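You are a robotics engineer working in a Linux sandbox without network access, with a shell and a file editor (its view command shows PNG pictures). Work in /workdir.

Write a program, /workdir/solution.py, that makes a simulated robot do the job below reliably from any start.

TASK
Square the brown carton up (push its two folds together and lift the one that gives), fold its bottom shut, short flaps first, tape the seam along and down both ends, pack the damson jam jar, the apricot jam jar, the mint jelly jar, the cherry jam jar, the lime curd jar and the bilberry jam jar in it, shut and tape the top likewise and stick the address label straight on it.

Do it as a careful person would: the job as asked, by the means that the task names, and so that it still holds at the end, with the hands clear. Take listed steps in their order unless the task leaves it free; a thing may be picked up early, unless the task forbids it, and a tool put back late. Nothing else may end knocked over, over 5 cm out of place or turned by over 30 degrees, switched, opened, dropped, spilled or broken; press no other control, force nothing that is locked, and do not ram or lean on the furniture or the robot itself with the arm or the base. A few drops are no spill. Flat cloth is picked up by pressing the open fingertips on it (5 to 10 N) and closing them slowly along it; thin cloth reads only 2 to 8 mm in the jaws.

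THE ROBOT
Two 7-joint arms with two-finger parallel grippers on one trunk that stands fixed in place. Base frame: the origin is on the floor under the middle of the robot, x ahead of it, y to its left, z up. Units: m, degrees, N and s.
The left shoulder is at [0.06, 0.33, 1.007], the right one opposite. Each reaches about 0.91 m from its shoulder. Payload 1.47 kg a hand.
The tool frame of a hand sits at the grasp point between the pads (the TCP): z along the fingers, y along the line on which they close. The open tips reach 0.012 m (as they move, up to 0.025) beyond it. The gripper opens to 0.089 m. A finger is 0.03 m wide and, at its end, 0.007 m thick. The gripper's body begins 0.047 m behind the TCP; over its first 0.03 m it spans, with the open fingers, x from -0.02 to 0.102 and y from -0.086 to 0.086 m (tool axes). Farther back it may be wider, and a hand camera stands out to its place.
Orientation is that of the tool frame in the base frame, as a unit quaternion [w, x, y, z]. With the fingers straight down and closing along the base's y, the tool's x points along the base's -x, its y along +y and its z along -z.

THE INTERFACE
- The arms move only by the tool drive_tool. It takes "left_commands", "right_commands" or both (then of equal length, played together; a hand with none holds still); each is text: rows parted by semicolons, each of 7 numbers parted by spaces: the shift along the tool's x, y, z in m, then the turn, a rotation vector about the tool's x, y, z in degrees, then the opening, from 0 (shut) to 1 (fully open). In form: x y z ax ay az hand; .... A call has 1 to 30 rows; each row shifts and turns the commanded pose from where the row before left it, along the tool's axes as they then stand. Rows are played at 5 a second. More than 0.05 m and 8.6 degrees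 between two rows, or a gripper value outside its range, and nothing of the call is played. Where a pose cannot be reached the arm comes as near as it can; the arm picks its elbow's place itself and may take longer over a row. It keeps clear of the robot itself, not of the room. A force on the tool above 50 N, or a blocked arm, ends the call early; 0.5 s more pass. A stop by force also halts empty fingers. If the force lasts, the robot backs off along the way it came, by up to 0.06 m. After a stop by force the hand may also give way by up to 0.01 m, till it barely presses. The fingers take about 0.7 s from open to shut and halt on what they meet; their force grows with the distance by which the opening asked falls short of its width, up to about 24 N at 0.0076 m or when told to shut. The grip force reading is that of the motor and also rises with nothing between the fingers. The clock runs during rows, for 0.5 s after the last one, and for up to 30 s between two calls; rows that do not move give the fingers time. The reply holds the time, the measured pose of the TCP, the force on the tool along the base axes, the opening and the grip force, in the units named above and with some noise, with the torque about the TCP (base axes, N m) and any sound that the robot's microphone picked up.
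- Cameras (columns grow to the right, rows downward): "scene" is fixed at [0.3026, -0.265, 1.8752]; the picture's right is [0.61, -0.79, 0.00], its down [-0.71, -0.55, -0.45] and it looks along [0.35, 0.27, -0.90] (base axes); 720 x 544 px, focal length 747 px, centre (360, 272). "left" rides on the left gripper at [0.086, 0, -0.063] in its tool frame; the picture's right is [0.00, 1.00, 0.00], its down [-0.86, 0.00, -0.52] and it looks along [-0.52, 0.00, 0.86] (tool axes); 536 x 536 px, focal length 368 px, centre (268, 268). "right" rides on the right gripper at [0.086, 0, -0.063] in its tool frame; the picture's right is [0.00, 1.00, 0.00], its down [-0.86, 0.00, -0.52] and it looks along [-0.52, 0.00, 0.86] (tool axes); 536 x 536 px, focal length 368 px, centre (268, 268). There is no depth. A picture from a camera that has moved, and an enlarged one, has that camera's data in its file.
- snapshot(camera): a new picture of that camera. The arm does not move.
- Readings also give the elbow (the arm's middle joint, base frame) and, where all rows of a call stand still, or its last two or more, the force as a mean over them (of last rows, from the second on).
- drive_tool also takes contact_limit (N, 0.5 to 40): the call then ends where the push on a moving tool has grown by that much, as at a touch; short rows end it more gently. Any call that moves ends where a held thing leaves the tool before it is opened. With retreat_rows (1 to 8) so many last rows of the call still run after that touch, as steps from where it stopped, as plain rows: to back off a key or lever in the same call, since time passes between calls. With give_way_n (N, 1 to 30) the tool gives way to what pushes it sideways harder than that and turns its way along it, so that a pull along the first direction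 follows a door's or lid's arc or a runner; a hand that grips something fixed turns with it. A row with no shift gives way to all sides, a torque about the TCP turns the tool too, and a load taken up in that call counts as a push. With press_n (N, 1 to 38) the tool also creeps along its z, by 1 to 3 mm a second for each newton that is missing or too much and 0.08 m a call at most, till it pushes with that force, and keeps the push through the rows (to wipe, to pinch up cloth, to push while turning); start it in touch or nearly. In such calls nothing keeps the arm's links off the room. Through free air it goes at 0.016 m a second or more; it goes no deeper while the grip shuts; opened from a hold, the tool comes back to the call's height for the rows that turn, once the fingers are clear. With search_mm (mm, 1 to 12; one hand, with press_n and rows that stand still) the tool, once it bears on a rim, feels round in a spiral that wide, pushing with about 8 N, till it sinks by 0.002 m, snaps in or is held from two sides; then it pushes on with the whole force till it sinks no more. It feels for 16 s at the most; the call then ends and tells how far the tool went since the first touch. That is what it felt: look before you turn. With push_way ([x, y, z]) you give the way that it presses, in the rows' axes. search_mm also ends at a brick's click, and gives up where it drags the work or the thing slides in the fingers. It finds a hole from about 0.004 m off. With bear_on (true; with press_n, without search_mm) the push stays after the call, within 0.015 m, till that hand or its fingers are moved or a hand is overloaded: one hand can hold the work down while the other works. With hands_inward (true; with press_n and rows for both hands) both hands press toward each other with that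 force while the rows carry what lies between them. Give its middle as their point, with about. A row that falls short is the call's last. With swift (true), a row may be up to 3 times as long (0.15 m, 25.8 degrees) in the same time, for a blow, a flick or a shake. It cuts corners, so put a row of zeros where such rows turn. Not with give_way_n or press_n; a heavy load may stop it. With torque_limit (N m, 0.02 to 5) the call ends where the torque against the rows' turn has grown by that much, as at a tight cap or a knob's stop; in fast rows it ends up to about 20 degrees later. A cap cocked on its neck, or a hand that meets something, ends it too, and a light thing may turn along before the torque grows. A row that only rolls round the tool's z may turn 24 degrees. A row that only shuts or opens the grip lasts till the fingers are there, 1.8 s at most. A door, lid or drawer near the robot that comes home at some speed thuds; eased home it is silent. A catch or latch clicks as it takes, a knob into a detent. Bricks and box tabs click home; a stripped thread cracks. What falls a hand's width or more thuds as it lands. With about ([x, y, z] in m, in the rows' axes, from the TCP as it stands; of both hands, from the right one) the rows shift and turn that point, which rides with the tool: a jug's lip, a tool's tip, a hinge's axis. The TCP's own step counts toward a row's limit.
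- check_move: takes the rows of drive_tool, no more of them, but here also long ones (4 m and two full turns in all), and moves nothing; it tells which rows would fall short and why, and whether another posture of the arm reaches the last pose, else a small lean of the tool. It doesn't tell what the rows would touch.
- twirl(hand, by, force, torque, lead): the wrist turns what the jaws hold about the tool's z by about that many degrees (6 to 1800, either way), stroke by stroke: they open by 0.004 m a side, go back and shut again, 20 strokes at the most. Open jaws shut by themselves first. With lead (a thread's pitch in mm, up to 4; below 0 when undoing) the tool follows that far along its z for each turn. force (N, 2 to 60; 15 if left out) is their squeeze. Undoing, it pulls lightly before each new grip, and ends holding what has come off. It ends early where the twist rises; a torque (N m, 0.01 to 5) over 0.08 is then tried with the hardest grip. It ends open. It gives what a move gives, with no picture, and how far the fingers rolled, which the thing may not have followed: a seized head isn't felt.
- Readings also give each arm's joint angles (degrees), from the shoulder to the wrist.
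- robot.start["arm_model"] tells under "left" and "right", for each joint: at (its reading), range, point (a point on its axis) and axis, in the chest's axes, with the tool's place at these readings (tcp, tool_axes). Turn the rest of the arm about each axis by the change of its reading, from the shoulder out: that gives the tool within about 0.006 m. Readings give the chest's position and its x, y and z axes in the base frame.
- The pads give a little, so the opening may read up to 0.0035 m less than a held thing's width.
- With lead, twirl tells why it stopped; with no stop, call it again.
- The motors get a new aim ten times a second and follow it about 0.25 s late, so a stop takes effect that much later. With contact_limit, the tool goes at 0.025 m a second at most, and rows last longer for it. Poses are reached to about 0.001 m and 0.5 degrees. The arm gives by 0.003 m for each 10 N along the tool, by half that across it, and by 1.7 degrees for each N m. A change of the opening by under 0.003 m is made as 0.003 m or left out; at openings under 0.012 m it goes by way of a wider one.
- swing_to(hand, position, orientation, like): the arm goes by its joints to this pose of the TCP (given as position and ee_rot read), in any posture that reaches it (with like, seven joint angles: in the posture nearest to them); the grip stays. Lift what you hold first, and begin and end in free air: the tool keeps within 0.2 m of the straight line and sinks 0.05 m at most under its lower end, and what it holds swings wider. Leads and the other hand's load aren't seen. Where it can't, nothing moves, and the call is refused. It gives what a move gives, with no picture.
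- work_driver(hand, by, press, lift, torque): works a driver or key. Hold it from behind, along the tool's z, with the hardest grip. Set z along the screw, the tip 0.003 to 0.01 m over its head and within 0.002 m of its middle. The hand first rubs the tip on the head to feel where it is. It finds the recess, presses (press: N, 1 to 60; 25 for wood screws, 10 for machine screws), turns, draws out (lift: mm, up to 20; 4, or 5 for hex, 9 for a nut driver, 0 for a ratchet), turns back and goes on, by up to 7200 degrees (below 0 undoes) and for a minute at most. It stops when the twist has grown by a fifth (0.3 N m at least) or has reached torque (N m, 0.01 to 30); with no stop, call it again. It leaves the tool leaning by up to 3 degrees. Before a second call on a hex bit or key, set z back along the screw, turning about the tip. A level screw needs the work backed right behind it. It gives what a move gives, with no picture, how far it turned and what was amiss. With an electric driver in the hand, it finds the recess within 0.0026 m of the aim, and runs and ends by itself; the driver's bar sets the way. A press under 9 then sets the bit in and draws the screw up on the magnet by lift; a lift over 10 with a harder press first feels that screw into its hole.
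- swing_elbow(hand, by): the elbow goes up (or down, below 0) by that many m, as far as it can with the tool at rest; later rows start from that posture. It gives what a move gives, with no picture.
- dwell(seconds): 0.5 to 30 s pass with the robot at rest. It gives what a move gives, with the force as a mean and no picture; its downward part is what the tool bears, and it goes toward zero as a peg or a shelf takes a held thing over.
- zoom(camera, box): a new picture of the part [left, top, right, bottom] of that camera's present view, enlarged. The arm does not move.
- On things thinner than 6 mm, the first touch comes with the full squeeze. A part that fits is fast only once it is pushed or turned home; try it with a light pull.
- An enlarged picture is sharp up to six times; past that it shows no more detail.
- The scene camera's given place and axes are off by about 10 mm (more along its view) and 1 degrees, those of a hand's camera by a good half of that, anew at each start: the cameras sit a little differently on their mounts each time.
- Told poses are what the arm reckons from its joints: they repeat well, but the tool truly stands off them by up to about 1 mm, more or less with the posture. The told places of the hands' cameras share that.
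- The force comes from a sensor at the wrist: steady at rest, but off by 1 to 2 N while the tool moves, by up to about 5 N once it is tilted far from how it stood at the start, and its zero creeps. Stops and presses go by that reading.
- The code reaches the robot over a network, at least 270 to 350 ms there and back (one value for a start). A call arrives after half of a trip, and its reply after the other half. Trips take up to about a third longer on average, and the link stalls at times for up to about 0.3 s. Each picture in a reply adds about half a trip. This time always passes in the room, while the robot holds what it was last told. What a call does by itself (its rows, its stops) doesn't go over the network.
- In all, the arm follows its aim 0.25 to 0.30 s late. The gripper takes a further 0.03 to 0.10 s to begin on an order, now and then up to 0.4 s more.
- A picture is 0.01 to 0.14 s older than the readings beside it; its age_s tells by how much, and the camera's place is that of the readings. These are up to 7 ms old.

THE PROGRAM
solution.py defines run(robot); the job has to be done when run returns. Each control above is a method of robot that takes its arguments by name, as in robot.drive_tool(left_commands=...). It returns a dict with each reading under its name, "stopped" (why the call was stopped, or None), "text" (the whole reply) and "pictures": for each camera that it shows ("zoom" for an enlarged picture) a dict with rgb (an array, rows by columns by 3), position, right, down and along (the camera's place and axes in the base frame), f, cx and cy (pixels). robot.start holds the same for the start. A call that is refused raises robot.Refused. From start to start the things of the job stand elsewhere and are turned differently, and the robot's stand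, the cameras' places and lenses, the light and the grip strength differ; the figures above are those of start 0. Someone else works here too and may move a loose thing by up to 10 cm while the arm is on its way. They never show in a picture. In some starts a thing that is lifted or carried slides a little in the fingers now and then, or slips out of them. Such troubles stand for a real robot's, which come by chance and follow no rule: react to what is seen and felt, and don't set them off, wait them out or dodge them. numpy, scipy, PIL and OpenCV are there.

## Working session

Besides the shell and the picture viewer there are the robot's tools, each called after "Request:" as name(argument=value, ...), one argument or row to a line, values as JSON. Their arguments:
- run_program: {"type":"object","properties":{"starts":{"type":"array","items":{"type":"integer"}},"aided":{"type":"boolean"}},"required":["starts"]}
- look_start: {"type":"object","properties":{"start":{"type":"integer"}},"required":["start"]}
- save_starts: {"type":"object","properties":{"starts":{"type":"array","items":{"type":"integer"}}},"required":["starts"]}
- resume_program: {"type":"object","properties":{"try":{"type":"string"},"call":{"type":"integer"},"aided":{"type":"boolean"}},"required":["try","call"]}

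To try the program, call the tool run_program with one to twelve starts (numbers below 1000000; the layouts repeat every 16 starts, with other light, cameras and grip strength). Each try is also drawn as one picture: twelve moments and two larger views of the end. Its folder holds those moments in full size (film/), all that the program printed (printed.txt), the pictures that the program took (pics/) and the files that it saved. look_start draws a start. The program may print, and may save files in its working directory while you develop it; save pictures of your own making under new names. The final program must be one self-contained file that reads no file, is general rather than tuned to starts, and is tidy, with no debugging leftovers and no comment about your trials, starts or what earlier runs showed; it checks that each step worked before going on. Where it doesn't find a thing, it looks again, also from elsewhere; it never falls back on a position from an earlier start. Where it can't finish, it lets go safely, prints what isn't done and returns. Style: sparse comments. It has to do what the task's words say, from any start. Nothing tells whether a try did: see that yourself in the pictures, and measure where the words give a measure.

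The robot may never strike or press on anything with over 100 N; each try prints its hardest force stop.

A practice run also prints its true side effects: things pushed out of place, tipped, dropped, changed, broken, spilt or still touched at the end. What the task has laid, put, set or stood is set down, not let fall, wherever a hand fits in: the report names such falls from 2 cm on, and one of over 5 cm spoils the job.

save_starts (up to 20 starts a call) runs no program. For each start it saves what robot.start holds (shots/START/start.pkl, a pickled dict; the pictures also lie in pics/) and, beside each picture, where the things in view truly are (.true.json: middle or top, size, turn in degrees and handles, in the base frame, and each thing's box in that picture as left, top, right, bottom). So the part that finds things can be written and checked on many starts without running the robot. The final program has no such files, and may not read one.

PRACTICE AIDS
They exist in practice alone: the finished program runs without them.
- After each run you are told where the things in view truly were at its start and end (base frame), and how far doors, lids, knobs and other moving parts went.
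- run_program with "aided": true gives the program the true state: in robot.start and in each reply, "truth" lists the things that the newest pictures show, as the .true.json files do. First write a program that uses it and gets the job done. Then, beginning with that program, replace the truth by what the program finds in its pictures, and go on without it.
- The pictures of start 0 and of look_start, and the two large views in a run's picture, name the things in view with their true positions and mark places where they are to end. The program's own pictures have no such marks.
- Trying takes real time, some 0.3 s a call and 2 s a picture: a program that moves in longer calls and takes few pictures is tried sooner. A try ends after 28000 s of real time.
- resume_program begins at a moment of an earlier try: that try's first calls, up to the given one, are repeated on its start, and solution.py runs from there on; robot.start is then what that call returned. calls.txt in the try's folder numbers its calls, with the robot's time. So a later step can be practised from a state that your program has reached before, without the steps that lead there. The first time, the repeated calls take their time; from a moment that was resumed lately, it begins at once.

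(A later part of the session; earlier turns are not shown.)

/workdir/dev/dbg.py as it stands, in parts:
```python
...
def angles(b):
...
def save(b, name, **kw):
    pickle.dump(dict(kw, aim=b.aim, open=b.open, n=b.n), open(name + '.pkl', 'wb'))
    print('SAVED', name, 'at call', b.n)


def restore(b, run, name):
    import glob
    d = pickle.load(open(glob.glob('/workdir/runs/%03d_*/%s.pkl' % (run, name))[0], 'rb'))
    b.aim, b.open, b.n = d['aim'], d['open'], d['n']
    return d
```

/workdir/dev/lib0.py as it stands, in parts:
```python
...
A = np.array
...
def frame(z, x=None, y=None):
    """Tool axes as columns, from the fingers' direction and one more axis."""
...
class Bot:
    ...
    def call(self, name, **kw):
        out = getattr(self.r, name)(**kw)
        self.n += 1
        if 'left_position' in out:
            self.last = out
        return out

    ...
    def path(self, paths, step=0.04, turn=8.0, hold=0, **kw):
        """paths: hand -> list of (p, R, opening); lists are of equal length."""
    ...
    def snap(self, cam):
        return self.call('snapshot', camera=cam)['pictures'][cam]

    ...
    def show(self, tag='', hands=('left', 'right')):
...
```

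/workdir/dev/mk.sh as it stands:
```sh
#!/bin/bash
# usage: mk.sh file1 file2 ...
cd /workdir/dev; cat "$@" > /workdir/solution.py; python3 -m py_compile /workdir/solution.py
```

Request:
resume_program(
  try="runs/011_start7",
  call=27,
  aided=true,
)

```text
start 7: the program ran to its end; ended at 82 s after 13 calls; force stops 0; side effects: none; picture: runs/015_start7/film.png
truly, at the start (base frame, m): damson jam jar middle [0.458, 0.333, 0.772], turned 129.0 degrees; brown carton inside top [0.56, 0.085, 0.828], turned -90.0 degrees; apricot jam jar middle [0.779, 0.159, 0.772], turned -10.0 degrees; mint jelly jar middle [0.763, 0.256, 0.772], turned -133.0 degrees; cherry jam jar middle [0.784, -0.215, 0.772], turned -85.0 degrees; lime curd jar middle [0.489, -0.253, 0.772], turned 7.0 degrees; bilberry jam jar middle [0.695, -0.262, 0.772], turned -99.0 degrees; address label middle [0.63, 0.385, 0.816], turned -90.0 degrees; brown carton left bottom flap middle [0.515, 0.12, 0.749], turned to 0.0 degrees (shut 90.0, open 0.0); brown carton back bottom flap middle [0.511, -0.085, 0.752], turned to 0.0 degrees (shut 90.0, open 0.0); brown carton front bottom flap middle [0.511, 0.085, 0.742], turned to 0.0 degrees (shut 90.0, open 0.0); brown carton left wall middle [0.605, 0.12, 0.749], turned to 2.0 degrees (shut 90.0, open 0.0); brown carton back wall middle [0.605, -0.085, 0.752], turned to 178.0 degrees (shut 90.0, open 0.0); label feeder middle [0.656, 0.385, 0.777], turned -90.0 degrees; brown carton left top flap middle [0.695, 0.12, 0.749], turned to 0.0 degrees (shut 90.0, open 0.0)
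truly, at the end (base frame, m): brown carton middle [0.516, 0.0, 0.876], turned -90.0 degrees; damson jam jar middle [0.458, 0.333, 0.772], turned 129.0 degrees; brown carton inside top [0.603, 0.001, 0.921], turned -90.0 degrees; apricot jam jar middle [0.779, 0.159, 0.772], turned -10.0 degrees; mint jelly jar middle [0.763, 0.256, 0.772], turned -133.0 degrees; cherry jam jar middle [0.784, -0.215, 0.772], turned -85.0 degrees; lime curd jar middle [0.489, -0.253, 0.772], turned 7.0 degrees; bilberry jam jar middle [0.695, -0.262, 0.772], turned -99.0 degrees; address label middle [0.63, 0.385, 0.816], turned -90.0 degrees; brown carton left wall middle [0.602, 0.122, 0.876], turned to 89.6 degrees (shut 90.0, open 0.0); brown carton right wall middle [0.604, -0.121, 0.876], turned to 89.6 degrees (shut 90.0, open 0.0); brown carton left bottom flap middle [0.602, 0.122, 0.966], turned to -0.0 degrees (shut 90.0, open 0.0); brown carton right bottom flap middle [0.603, -0.121, 0.966], turned to -0.0 degrees (shut 90.0, open 0.0); brown carton left top flap middle [0.602, 0.122, 0.787], turned to -0.0 degrees (shut 90.0, open 0.0); brown carton right top flap middle [0.603, -0.121, 0.787], turned to -0.0 degrees (shut 90.0, open 0.0); brown carton back wall middle [0.69, 0.0, 0.876], turned to 90.4 degrees (shut 90.0, open 0.0)
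truly, parts that move: brown carton left bottom flap turns from 90 (shut) to 0 (open) degrees: 0 at the start, 0 to 0 on the way, -0 at the end; brown carton back bottom flap turns from 90 (shut) to 0 (open) degrees: 0 at the start, 0 to 0 on the way, 0 at the end; brown carton front bottom flap turns from 90 (shut) to 0 (open) degrees: 0 at the start, 0 to 0.1 on the way, 0.1 at the end; brown carton left wall turns from 90 (shut) to 0 (open) degrees: 2 at the start, 2 to 110 on the way, 89.6 at the end; brown carton back wall turns from 90 (shut) to 0 (open) degrees: 178 at the start, 45 to 178 on the way, 90.4 at the end; brown carton left top flap turns from 90 (shut) to 0 (open) degrees: 0 at the start, 0 to 0 on the way, -0 at the end; brown carton right wall turns from 90 (shut) to 0 (open) degrees: 106.9 at the start, 86.8 to 135.1 on the way, 89.6 at the end; brown carton right bottom flap turns from 90 (shut) to 0 (open) degrees: -0 at the start, -0 to -0 on the way, -0 at the end
[2 t=59] a | L 0.605 0.309 1.019 e(0.0 -0.1 0.1) F(-0.5 -0.9 0.5) o=43.9 | R 0.612 -0.193 0.989 e(0.3 0.4 0.9) F(0.1 0.1 0.0) o=44.9
[3 t=63] b | L 0.611 0.181 0.988 e(-0.6 0.1 -0.1) F(-0.8 -0.3 0.8) o=52.8 | R 0.612 -0.192 0.988 e(-0.2 1.2 0.6) F(-0.1 -2.5 -0.4) o=53.6
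[-64.8, 61.4, 83.2, 105.0, 0.9, 53.1, -85.1] [18.0, 25.6, -31.2, 99.1, 72.1, 90.2, -125.2]
      Bw=92 Lb=-0 Lt=-0 Lw=88 Rb=-0 Rt=-0 Rw=88 root [0.611, -0.002, 0.742] yaw -90.0 tilt 0
[6 t=68] squeeze | L 0.615 0.144 0.837 e(3.0 7.4 -0.6) F(-0.6 8.7 1.4) o=53.6 | R 0.613 -0.156 0.837 e(1.4 -8.0 -0.3) F(-0.3 -12.4 -0.2) o=50.8
      Bb=0 Bw=93 Lb=-0 Lt=-0 Lw=87 Rb=-0 Rt=-0 Rw=87 root [0.615, -0.001, 0.742] yaw -90.0 tilt 0
[7 t=71] lift | L 0.615 0.142 0.953 e(2.7 7.3 -0.5) F(-0.9 8.3 0.5) o=53.6 | R 0.613 -0.154 0.953 e(1.3 -7.1 -0.4) F(0.0 -11.9 -1.7) o=52.8
      Bw=93 Lb=-0 Lt=-0 Lw=87 Rb=-0 Rt=-0 Rw=87 root [0.616, -0.001, 0.863] yaw -89.0 tilt 0
[8 t=75] turn | L 0.614 0.140 0.946 e(2.4 6.9 -1.6) F(-2.0 7.9 -0.1) o=53.6 | R 0.614 -0.151 0.948 e(2.0 -6.8 -0.4) F(0.3 -11.6 -1.6) o=52.4
      Bw=90 Lb=-0 Lt=-0 Lw=90 Rb=-0 Rt=-0 Rw=90 root [0.53, -0.006, 0.944] yaw -90.0 tilt 89
[-57.9, 69.5, 71.4, 105.1, 34.0, 52.6, -28.0] [8.7, 39.3, -20.8, 100.6, 93.2, 104.5, -48.3]
[10 t=78] down | L 0.602 0.146 0.876 e(2.4 7.7 -0.8) F(-1.8 9.1 1.8) o=53.6 | R 0.602 -0.145 0.878 e(2.2 -6.3 1.1) F(1.0 -11.9 0.2) o=52.4
      Bw=90 Lb=-0 Lt=-0 Lw=90 Rb=-0 Rt=-0 Rw=90 root [0.518, 0.001, 0.876] yaw -90.0 tilt 90
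SAVED down at call 11
[12 t=81] free | L 0.600 0.184 0.878 e(0.1 0.0 1.0) F(-2.2 -0.2 1.1) o=52.8 | R 0.601 -0.184 0.878 e(0.5 -0.0 0.9) F(0.3 -3.4 -1.9) o=51.6
      Bw=90 Lb=-0 Lt=-0 Lw=90 Rb=-0 Rt=-0 Rw=90 root [0.516, 0.0, 0.876] yaw -90.0 tilt 90
      Bw=90 Lb=-0 Lt=-0 Lw=90 Rb=-0 Rt=-0 Rw=90 root [0.516, 0.0, 0.876] yaw -90.0 tilt 90
SAVED free at call 13
```

```bash
cd /workdir; ls; ls dev runs; cat dev/lib0.py; cat dev/dbg.py; cat dev/e1.py
```

```text
__pycache__
dev
pics
runs
shots
solution.py
start0
tmp
dev:
dbg.py
e1.py
kin.py
last.sh
lib0.py
lib1.py
mk.sh
sheet.py
vis.py

runs:
002_start1
003_start0
004_start12
005_start12
006_start0
007_start0
008_start7
009_start7
010_start12
010_start7
011_start7
012_start12
013_start12
014_start12
015_start7
import numpy as np
import cv2
from scipy.spatial.transform import Rotation as Rot
from scipy.optimize import least_squares

A = np.array
X, Y, Z = np.eye(3)
TABLE = 0.74


def unit(v):
    v = A(v, float)
    return v / np.linalg.norm(v)


def rot(axis, deg):
    return Rot.from_rotvec(unit(axis) * np.radians(deg)).as_matrix()


def frame(z, x=None, y=None):
    """Tool axes as columns, from the fingers' direction and one more axis."""
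    z = unit(z)
    if x is None:
        x = unit(np.cross(y, z))
    else:
        x = unit(x - z * np.dot(x, z))
    return np.column_stack([x, np.cross(z, x), z])


def quat(R):
    x, y, z, w = Rot.from_matrix(R).as_quat()
    return [float(w), float(x), float(y), float(z)]


def mat(q):
    return Rot.from_quat([q[1], q[2], q[3], q[0]]).as_matrix()


DOWN = frame(-Z, x=-X)


class Bot:
    def __init__(self, robot):
        self.r = robot
        self.last = robot.start
        self.open = {h: None for h in ('left', 'right')}
        self.n = 0
        for h in self.open:
            self.open[h] = float(np.clip(self.last[h + '_opening'] / 0.0888, 0, 1))
        self.aim = {h: self.pose(h) for h in self.open}

    def call(self, name, **kw):
        out = getattr(self.r, name)(**kw)
        self.n += 1
        if 'left_position' in out:
            self.last = out
        return out

    def pose(self, h):
        return A(self.last[h + '_position']), mat(self.last[h + '_ee_rot'])

    def force(self, h):
        return A(self.last.get(h + '_mean force', self.last[h + '_wrist_force']))

    def path(self, paths, step=0.04, turn=8.0, hold=0, **kw):
        """paths: hand -> list of (p, R, opening); lists are of equal length."""
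        n = len(next(iter(paths.values())))
        cur = {h: (*self.aim[h], self.open[h]) for h in paths}
        rows = {h: [] for h in paths}
        for i in range(n):
            goal = {}
            m = 1
            for h in paths:
                w = tuple(paths[h][i]) + (None,) * 3
                goal[h] = tuple(c if g is None else g for g, c in zip(w[:3], cur[h]))
                d = np.linalg.norm(goal[h][0] - cur[h][0])
                a = np.degrees(Rot.from_matrix(cur[h][1].T @ goal[h][1]).magnitude())
                m = max(m, int(np.ceil(max(d / step, a / turn) - 1e-6)))
            for h in paths:
                p0, R0, o0 = cur[h]
                p1, R1, o1 = goal[h]
                rv = Rot.from_matrix(R0.T @ R1).as_rotvec() / m
                R = R0
                for k in range(m):
                    rows[h].append([*(R.T @ (A(p1) - p0) / m), *np.degrees(rv), o0 + (o1 - o0) * (k + 1) / m])
                    R = R @ Rot.from_rotvec(rv).as_matrix()
                cur[h] = (A(p1, float), R1, o1)
        for h in paths:
            rows[h] += [[0] * 6 + [cur[h][2]]] * hold
        total = len(next(iter(rows.values())))
        for s in range(0, total, 30):
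            args = {h + '_commands': ';'.join(' '.join('%.5f' % v for v in r) for r in rows[h][s:s + 30]) for h in paths}
            out = self.call('drive_tool', **args, **kw)
            for h in paths:
                self.open[h] = rows[h][s:s + 30][-1][6]
            short = 'out of reach' in out['text']
            if out['stopped'] or short:
                break
        free = any(k in kw for k in ('press_n', 'give_way_n'))
        for h in paths:
            self.aim[h] = self.pose(h) if out['stopped'] or short or free else cur[h][:2]
        return out

    def move(self, h, p=None, R=None, o=None, **kw):
        return self.path({h: [(p, R, o)]}, **kw)

    def swing(self, h, p, R, like=None):
        kw = {} if like is None else {'like': [float(v) for v in like]}
        out = self.call('swing_to', hand=h, position=[float(v) for v in p], orientation=quat(R), **kw)
        self.aim[h] = self.pose(h) if out['stopped'] else (A(p, float), R)
        return out

    def snap(self, cam):
        return self.call('snapshot', camera=cam)['pictures'][cam]

    def zoom(self, cam, box):
        return self.call('zoom', camera=cam, box=[int(v) for v in box])['pictures']['zoom']

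    def show(self, tag='', hands=('left', 'right')):
        L = self.last
        s = '[%d t=%.0f] %s' % (self.n, L['clock'], tag)
        f = lambda v, k: ' '.join(('%.' + str(k) + 'f') % x for x in v)
        for h in hands:
            s += ' | %s %s e(%s) F(%s) o=%.1f' % (h[0].upper(), f(L[h + '_position'], 3), f(1000 * (self.pose(h)[0] - self.aim[h][0]), 1), f(self.force(h), 1), 1000 * L[h + '_opening'])
        if L.get('stopped'):
            s += ' STOP'
        known = ('clock', 'left_', 'right_', 'chest', 'left joints', 'right joints')
        extra = [l[:130] for l in L['text'].split('\n') if l and not l.startswith(known) and 'as much as was asked' not in l]
        print(s, *extra)


CAM_P = A([0.086, 0, -0.063])
CAM_ALONG = A([-0.5174, 0, 0.8557])


def look_pose(eye, target, right):
    """Tool pose that puts the hand camera at eye, looking at target."""
    al = unit(A(target) - A(eye))
    r = unit(right - al * np.dot(right, al))
    d = np.cross(al, r)
    C = np.column_stack([r, d, al])
    Ct = np.column_stack([Y, np.cross(CAM_ALONG, Y), CAM_ALONG])
    R = C @ Ct.T
    return A(eye) - R @ CAM_P, R


def project(pic, P):
    d = np.asarray(P, float) - pic['position']
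    z = d @ pic['along']
    return np.stack([pic['cx'] + pic['f'] * (d @ pic['right']) / z, pic['cy'] + pic['f'] * (d @ pic['down']) / z], -1)


def ray(pic, uv):
    uv = np.asarray(uv, float)
    return ((uv[..., :1] - pic['cx']) * pic['right'] + (uv[..., 1:] - pic['cy']) * pic['down']) / pic['f'] + pic['along']


def on_plane(pic, uv, z):
    d = ray(pic, uv)
    return pic['position'] + d * ((z - pic['position'][2]) / d[..., 2:])


import pickle, os


def truth(b):
    return {t['name']: t for t in b.last.get('truth', [])}


def angles(b):
    s = []
    for n, t in truth(b).items():
        if 'now' in t:
            w = n.split()[2:]
            s.append('%s%s=%.0f' % (w[0][0].upper(), w[1][0], t['now']))
    T = truth(b)
    if 'brown carton' in T:
        t = T['brown carton']
        s.append('root %s yaw %s tilt %s' % (t['centre'], t['yaw'], t.get('tilt')))
    print('     ', ' '.join(sorted(s)))


def tip(o):
    return float(np.interp(o, [0, .25, .5, .75, 1], [.025, .0248, .0235, .019, .012]))


def save(b, name, **kw):
    pickle.dump(dict(kw, aim=b.aim, open=b.open, n=b.n), open(name + '.pkl', 'wb'))
    print('SAVED', name, 'at call', b.n)


def restore(b, run, name):
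    import glob
    d = pickle.load(open(glob.glob('/workdir/runs/%03d_*/%s.pkl' % (run, name))[0], 'rb'))
    b.aim, b.open, b.n = d['aim'], d['open'], d['n']
    return d

def wallpose(P, n, w, t, o, pen, cam):
    """Fingertips on a wall at P (inward normal n), hand leaning by t toward -w; cam: +1 if the camera is on the -w side."""
    z = n * np.cos(np.radians(t)) + w * np.sin(np.radians(t))
    R = frame(z, x=-w * cam)
    side = np.sign(t) * 0.012
    return P - side * w + n * (pen - 0.004) - R @ A([side * cam, 0, tip(o) - 0.004]), R

def run(robot):
    b = Bot(robot)
    C = A([0.612, -0.006, 0.828]); o = 0.6
    def both(C, Q, t, pen):
        return {h: wallpose(C + Q @ A([0, s * 0.122, 0]), Q @ (-s * Y), Q @ -Z, t, o, pen, 1) + (o,) for h, s in (('left', 1), ('right', -1))}
    def go(L, **kw):
        return b.path({h: [x[h] for x in L] for h in ('left', 'right')}, **kw)
    I = np.eye(3)
    p, R = b.aim['right']
    b.move('right', p + [0, -.05, .05])
    g = both(C + [0, 0, .15], I, 28, -.04)
    b.move('right', g['right'][0], frame(-Z, x=X)); b.show('a')
    go([g]); b.show('b'); print(b.last['left_joint angles'], b.last['right_joint angles'])
    go([both(C, I, 28, -.04)]); b.snap('scene'); angles(b)
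    go([both(C, I, 28, .005)], step=0.008, hold=2); b.show('squeeze'); angles(b)
    go([both(C + [0, 0, .12], I, 15, .005)], step=0.02, hold=2); b.show('lift'); angles(b)
    C2 = A([0.60, 0.0, 0.74 + 0.137])
    go([both(C + [0, 0, .12], rot(Y, a), 15 * (1 - a / 90), .005) for a in np.linspace(0, 90, 16)[1:]], hold=2); b.show('turn'); angles(b); print(b.last['left_joint angles'], b.last['right_joint angles'])
    go([both(C2 + [0, 0, .01], rot(Y, 90), 0, .005)], step=.02)
    go([both(C2, rot(Y, 90), 0, .005)], step=.004, hold=2); b.show('down'); b.snap('scene'); angles(b)
    save(b, 'down')
    go([both(C2, rot(Y, 90), 0, -.04)], step=.008, hold=2); b.show('free'); angles(b)
    b.snap('scene'); angles(b)
    save(b, 'free')
```

```bash
cd /workdir; cat dev/lib1.py; cat dev/vis.py; cat runs/011_start7/solution.py | tail -80; ls runs/015_start7; tail -15 runs/015_start7/calls.txt | cut -c1-200
```

```text
class Kin:
    """One arm's kinematics, from the robot's own description of it."""

    def __init__(self, model, chest):
        self.at = np.radians(model['at'])
        self.lo, self.hi = np.radians(A(model['range']).T)
        self.pts = A(model['point']) + chest
        self.axes = A([unit(a) for a in model['axis']])
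        self.tcp = A(model['tcp']) + chest
        self.R0 = Rot.from_matrix(A(model['tool_axes']).T).as_matrix()
        self.K = A([np.cross(np.eye(3), a) for a in self.axes])
        self.KK = self.K @ self.K

    def fk(self, q):
        d = (q - self.at)[:, None, None]
        Q = np.eye(3) + np.sin(d) * self.K + (1 - np.cos(d)) * self.KK
        R, t = np.eye(3), np.zeros(3)
        pts, axes = np.empty((7, 3)), np.empty((7, 3))
        for i in range(7):
            pts[i], axes[i] = R @ self.pts[i] + t, R @ self.axes[i]
            R = R @ Q[i]
            t = pts[i] - R @ self.pts[i]
        return R @ self.tcp + t, R @ self.R0, pts, axes

    def ik(self, p, R, q, steps=60, centre=0.0):
        q = A(q, float)
        mid, half = (self.lo + self.hi) / 2, (self.hi - self.lo) / 2
        for k in range(steps):
            p1, R1, pts, axes = self.fk(q)
            e = np.r_[p - p1, 0.3 * cv2.Rodrigues(R @ R1.T)[0].ravel()]
            size = np.linalg.norm(e)
            pull = centre if k < steps - 10 else 0.0
            if size < 2e-4 and not pull:
                return q
            J = np.vstack([np.cross(axes, p1 - pts).T, 0.3 * axes.T])
            Ji = J.T @ np.linalg.inv(J @ J.T + 2e-4 * np.eye(6))
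            dq = Ji @ (e * min(1, 0.1 / (size + 1e-9)))
            dq -= (np.eye(7) - Ji @ J) @ (pull * ((q - mid) / half) ** 3)
            q = np.clip(q + np.clip(dq, -0.4, 0.4), self.lo + 0.04, self.hi - 0.04)
        return q if size < 1e-3 else None

    def margin(self, q):
        return np.degrees(np.minimum(q - self.lo, self.hi - q).min())

    def postures(self, p, R, n=24):
        rng = np.random.default_rng(0)
        out = []
        for _ in range(n):
            q = rng.uniform([-1.2, -0.6, -1.2, 1.2, -2.5, -1.2, -2.5], [1.2, 1.2, 1.2, 2.4, 2.5, 2.6, 2.5])
            q = self.ik(p, R, q, centre=0.15)
            if q is not None:
                out.append(q)
        return out
import json, numpy as np, cv2
exec(open('/workdir/dev/lib0.py').read())
def load(f):
    f = f[:-4] if f.endswith('.png') else f
    d = json.load(open(f + '.json'))
    p = {k: (np.array(v) if isinstance(v, list) else v) for k, v in d.items()}
    p['rgb'] = cv2.imread(f + '.png')[:, :, ::-1].copy()
    return p
def tri(obs):
    M = np.zeros((3, 3)); v = np.zeros(3)
    for pic, uv in obs:
        d = unit(ray(pic, uv)); Q = np.eye(3) - np.outer(d, d)
        M += Q; v += Q @ pic['position']
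    return np.linalg.solve(M, v)
exec(open('/workdir/dev/lib1.py').read())
import pickle
_d = pickle.load(open('/workdir/shots/0/start.pkl', 'rb'))
KIN = {h: Kin(_d['arm_model'][h], np.array(_d['chest position'])) for h in ('left', 'right')}
np.set_printoptions(precision=3, suppress=True, linewidth=160)
def reach(h, p, R, n=16):
    k = KIN[h]; qs = k.postures(np.array(p, float), R, n)
    qs.sort(key=lambda q: -k.margin(q))
    seen = []
    for q in qs:
        if all(np.abs(q - s).max() > 0.5 for s in seen):
            seen.append(q); pts = k.fk(q)[2]
            print('  ', h, np.degrees(q).round(), 'margin %.0f' % k.margin(q), 'elbow', pts[3], 'wrist', pts[5])
    if not qs: print('  ', h, 'none')
    return {t['name']: t for t in b.last.get('truth', [])}


def angles(b):
    s = []
    for n, t in truth(b).items():
        if 'now' in t:
            w = n.split()[2:]
            s.append('%s%s=%.0f' % (w[0][0].upper(), w[1][0], t['now']))
    T = truth(b)
    if 'brown carton' in T:
        t = T['brown carton']
        s.append('root %s yaw %s tilt %s' % (t['centre'], t['yaw'], t.get('tilt')))
    print('     ', ' '.join(sorted(s)))


def tip(o):
    return float(np.interp(o, [0, .25, .5, .75, 1], [.025, .0248, .0235, .019, .012]))


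def save(b, name, **kw):
    pickle.dump(dict(kw, aim=b.aim, open=b.open, n=b.n), open(name + '.pkl', 'wb'))
    print('SAVED', name, 'at call', b.n)


def restore(b, run, name):
    import glob
    d = pickle.load(open(glob.glob('/workdir/runs/%03d_*/%s.pkl' % (run, name))[0], 'rb'))
    b.aim, b.open, b.n = d['aim'], d['open'], d['n']
    return d

def expA(b):
    restore(b, 10, 'sq')
    b.snap('scene')
    pr, Rr = b.aim['right']; pl, Rl = b.aim['left']
    piv = A([0.605, 0.099 - 0.24, 0.744])
    def at(phi):
        return piv + 0.17 * A([0, -np.cos(np.radians(phi)), np.sin(np.radians(phi))])
    off = pr - at(104)
    b.path({'left': [(pl + [0, .03, .01],), (pl + [0, .12, .1],)], 'right': [(at(110) + off,), (at(112) + off,)]}, step=0.015); b.show('112'); angles(b)
    b.move('left', pl + [0, .2, .25])
    for phi in (120, 130, 140, 150):
        b.move('right', at(phi) + off, step=0.01, hold=2); b.show(phi, ['right']); angles(b)
    save(b, 'p150')
    for phi in (140, 130, 120, 110, 100, 90, 80):
        b.move('right', at(phi) + off + [0, 0, 0.001 * (140 - phi) / 4], step=0.015, hold=2); b.show(phi, ['right']); angles(b)
    b.move('right', at(80) + off + [0, -.03, .06], hold=3); angles(b)


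def expB(b):
    restore(b, 10, 'lift')
    def gunpose(roller, th):
        s = -X
        a = -np.sin(np.radians(th))*s - np.cos(np.radians(th))*Z
        c = -np.cross(s, Z)
        return A(roller) - 0.186*a + 0.032*np.cross(c, a) + 0.003 * c, frame(-c, x=a)
    b.move('right', b.aim['right'][0] + [0, 0, 0.15])
    b.move('right', *gunpose([0.66, -0.08, 0.86], 10)); b.show('work'); print(b.last['right_joint angles'], b.last['right_torque'])
    RL = frame(A([0, -np.sin(.35), -np.cos(.35)]), x=Y)
    b.swing('left', [0.63, 0.05, 0.85], RL, like=[0,40,0,90,0,90,90])
    b.move('left', A([0.63, 0.05, 0.78]))
    b.move('left', A([0.63, 0.05, 0.76]), step=0.004, contact_limit=5); b.show('hold')
    b.move('left', b.aim['left'][0] - [0, 0, 0.004], hold=2); b.show('hold')
    b.snap('left'); b.snap('scene'); print(truth(b).get('red tape gun'))
    save(b, 'work')
    b.move('right', *gunpose([0.68, -0.08, 0.78], 10))
    b.move('right', *gunpose([0.68, -0.08, 0.75], 10), step=0.004, contact_limit=4); b.show('touch')
    b.move('right', b.aim['right'][0] - [0, 0, 0.004], hold=2); b.show('press')
    b.snap('left')
    for k in range(3):
        b.move('right', b.aim['right'][0] - [0.025, 0, 0], step=0.01, hold=2); b.show('drag'); print(b.last['right_torque'])
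    b.snap('left')
    b.move('right', b.aim['right'][0] + [-0.02, 0, 0.015], step=0.01, hold=2); b.show('up'); print(b.last['right_torque'])
    b.snap('left'); b.snap('scene'); print([n for n in truth(b)])
    save(b, 'laid')


def run(robot):
    b = Bot(robot)
    (expA if b.pose('left')[0][2] < 0.9 else expB)(b)
calls.txt
down.pkl
film
film.png
free.pkl
pics
printed.txt
solution.py
26 52.9 s drive_tool
27 54.7 s drive_tool
28 55.9 s drive_tool
29 59.4 s drive_tool
30 63.0 s drive_tool
31 64.7 s drive_tool
32 65.0 s snapshot
33 68.2 s drive_tool
34 70.6 s drive_tool
35 74.9 s drive_tool
36 76.5 s drive_tool
37 78.4 s drive_tool
38 78.7 s snapshot
39 81.3 s drive_tool
40 81.6 s snapshot
```

```bash
cd /workdir; ls runs/015_start7/pics; cat runs/010_start7/solution.py | tail -50; cat runs/015_start7/printed.txt | tail -8 | cut -c1-400
```

```text
045_scene.json
045_scene.png
053_scene.json
053_scene.png
055_scene.json
055_scene.png
    save(b, 'sq')
    pl, Rl = b.aim['left']; pr, Rr = b.aim['right']
    b.path({'left': [(pl + [0, .02, .005],)], 'right': [(pr + [0, -.05, .03],)]}, step=0.008, hold=2); b.show('rel'); angles(b)
    b.call('dwell', seconds=3); angles(b)
    b.snap('scene'); angles(b)
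    save(b, 'rel')


def expB(b):
    ro = A([0.769, -0.435, 0.769])
    R = frame(-Z, x=X)
    g = ro + [-0.186, 0.032, 0.003]
    b.swing('right', g + [0, 0, 0.15], R, like=[0,28,0,115,0,38,0]); print(b.last['right_joint angles'])
    b.move('right', g + [0, 0, 0.06], o=0.6); b.snap('right')
    b.move('right', g, step=0.02); b.show('down')
    b.move('right', o=0, hold=4); b.show('shut'); print(b.last['right_grip_force'])
    b.move('right', g + [0, 0, 0.12], step=0.02, hold=2); b.show('lift'); print(b.last['right_torque'], truth(b).get('red tape gun'))
    b.snap('right'); b.snap('scene'); print(truth(b).get('red tape gun'))
    save(b, 'lift')
    def gunpose(roller, th):
        s = -X
        a = -np.sin(np.radians(th))*s - np.cos(np.radians(th))*Z
        c = -np.cross(s, Z)
        return A(roller) - 0.186*a + 0.032*np.cross(c, a) + 0.003 * c, frame(-c, x=a)
    b.move('right', g + [0, 0, 0.25])
    b.swing('right', *gunpose([0.68, -0.08, 0.83], 10), like=[-20, 62, 58, 66, 48, 58, 73]); b.show('work'); print(b.last['right_joint angles'], b.last['right_torque'])
    RL = frame(A([0, -np.sin(.35), -np.cos(.35)]), x=Y)
    b.swing('left', [0.63, 0.05, 0.85], RL, like=[0,40,0,90,0,90,90])
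    b.move('left', A([0.63, 0.05, 0.78]))
    b.move('left', A([0.63, 0.05, 0.76]), step=0.004, contact_limit=5); b.show('hold')
    b.move('left', b.aim['left'][0] - [0, 0, 0.004], hold=2); b.show('hold')
    b.snap('left'); b.snap('scene'); print(truth(b).get('red tape gun'))
    save(b, 'work')
    b.move('right', *gunpose([0.68, -0.08, 0.78], 10))
    b.move('right', *gunpose([0.68, -0.08, 0.75], 10), step=0.004, contact_limit=4); b.show('touch')
    b.move('right', b.aim['right'][0] - [0, 0, 0.004], hold=2); b.show('press')
    b.snap('left')
    for k in range(3):
        b.move('right', b.aim['right'][0] - [0.025, 0, 0], step=0.01, hold=2); b.show('drag'); print(b.last['right_torque'])
    b.snap('left')
    b.move('right', b.aim['right'][0] + [-0.02, 0, 0.015], step=0.01, hold=2); b.show('up'); print(b.last['right_torque'])
    b.snap('left'); b.snap('scene'); print([n for n in truth(b)])
    save(b, 'laid')


def run(robot):
    import time; t0 = time.time()
    b = Bot(robot)
    (expA if abs(b.pose('left')[0][0] - 0.42) < 0.002 else expB)(b)
    print(t0, time.time())
[-57.9, 69.5, 71.4, 105.1, 34.0, 52.6, -28.0] [8.7, 39.3, -20.8, 100.6, 93.2, 104.5, -48.3]
[10 t=78] down | L 0.602 0.146 0.876 e(2.4 7.7 -0.8) F(-1.8 9.1 1.8) o=53.6 | R 0.602 -0.145 0.878 e(2.2 -6.3 1.1) F(1.0 -11.9 0.2) o=52.4
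      Bw=90 Lb=-0 Lt=-0 Lw=90 Rb=-0 Rt=-0 Rw=90 root [0.518, 0.001, 0.876] yaw -90.0 tilt 90
SAVED down at call 11
[12 t=81] free | L 0.600 0.184 0.878 e(0.1 0.0 1.0) F(-2.2 -0.2 1.1) o=52.8 | R 0.601 -0.184 0.878 e(0.5 -0.0 0.9) F(0.3 -3.4 -1.9) o=51.6
      Bw=90 Lb=-0 Lt=-0 Lw=90 Rb=-0 Rt=-0 Rw=90 root [0.516, 0.0, 0.876] yaw -90.0 tilt 90
      Bw=90 Lb=-0 Lt=-0 Lw=90 Rb=-0 Rt=-0 Rw=90 root [0.516, 0.0, 0.876] yaw -90.0 tilt 90
SAVED free at call 13
```

View /workdir/runs/015_start7/film.png

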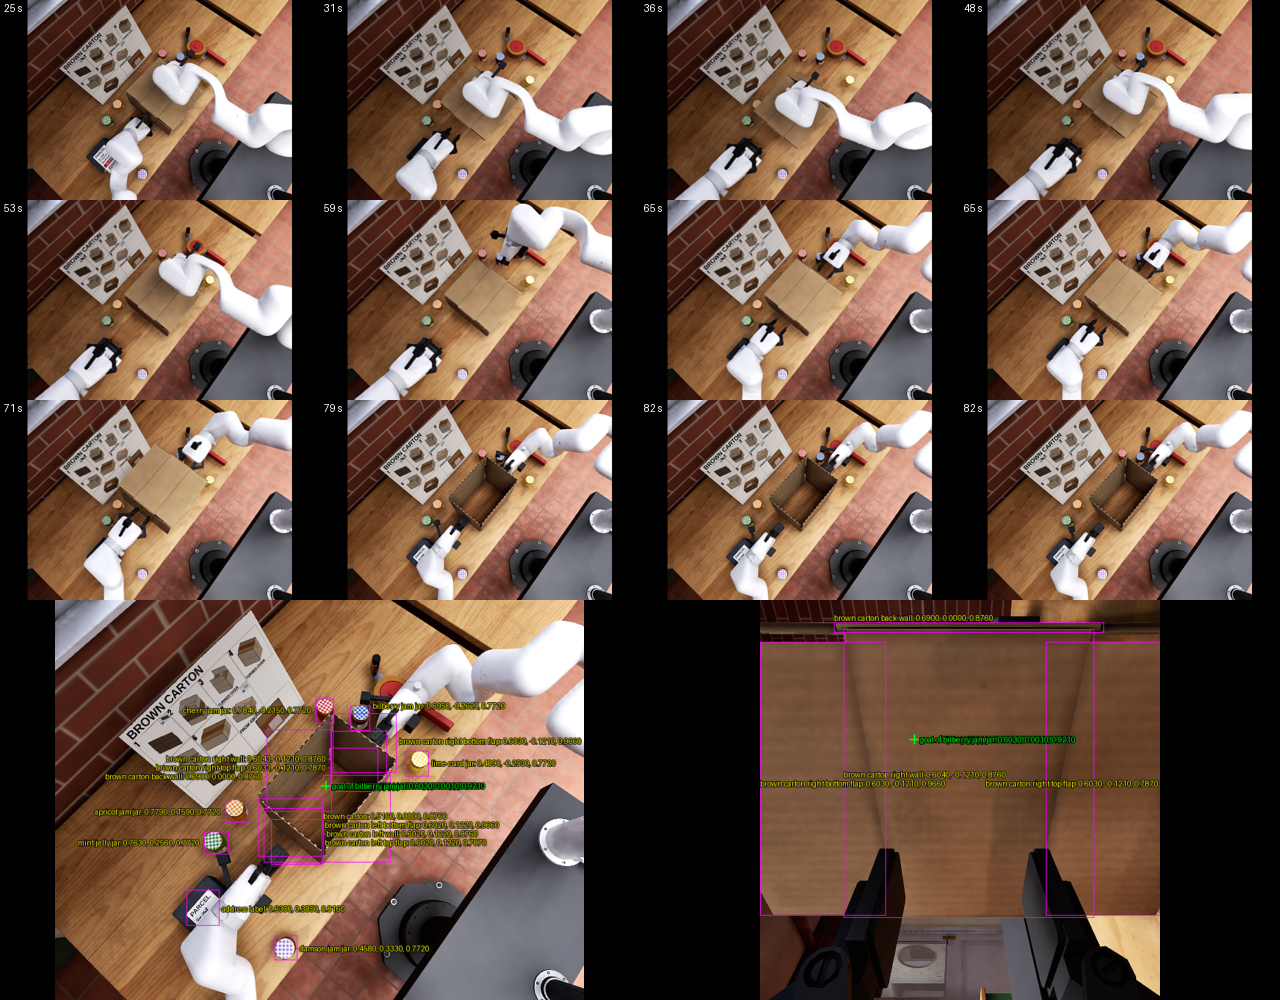

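```bash
cd /workdir/dev; cat > e1.py <<'EOF'
def run(robot):
    b = Bot(robot)
    restore(b, 15, 'free'); b.n = 40
    C = A([0.603, 0.0, 0.876])
    H = {'left': 1, 'right': -1}
    def go(L, **kw):
        return b.path({h: [x[h] for x in L] for h in H}, **kw)
    def flap(h, ang, r=0.06, gap=0.0):
        s = H[h]
        R = frame(A([0, -s * 0.25, -1]), x=s * Y)
        hinge = C + A([0, s * 0.121, 0.047])
        a = np.radians(ang)
        u = A([0, -s * np.sin(a), np.cos(a)]); n = A([0, s * np.cos(a), np.sin(a)])
        pts = A([[x, 0, 0.021] for x in (-0.012, 0.012)]) @ R.T
        q = pts[np.argmin(pts @ n)] if abs(ang - 90) > 25 else pts.mean(0) + n * ((pts @ n).min() - (pts @ n).mean())
        return hinge + r * u + n * (0.002 + 0.004 + gap) - q, R, 0
    go([{h: (b.aim[h][0] + [0, 0, 0.15], None, 0) for h in H}])
    go([{h: flap(h, 0, gap=0.03) for h in H}]); b.show('ready'); print(b.last['left_joint angles'], b.last['right_joint angles'])
    b.snap('scene'); angles(b)
    cur = {h: 0 for h in H}
    def to(l, r, tag):
        g = {'left': l, 'right': r}
        n = int(max(abs(g[h] - cur[h]) for h in H) / 10) + 1
        go([{h: flap(h, cur[h] + (g[h] - cur[h]) * k / n) for h in H} for k in range(1, n + 1)], hold=2)
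        cur.update(g); b.show('%s %d %d' % (tag, l, r)); angles(b)
    to(45, 45, 'push'); to(90, 100, 'push'); to(40, 40, 'back'); to(10, 10, 'back')
    to(110, 120, 'push'); to(30, 30, 'back'); to(130, 140, 'push'); save(b, 'over'); to(30, 30, 'back')
    b.call('dwell', seconds=5); angles(b)
    b.call('dwell', seconds=20); angles(b)
    b.snap('scene')
    save(b, 'short')
EOF
./mk.sh lib0.py dbg.py e1.py
```

```text
(no output)
```

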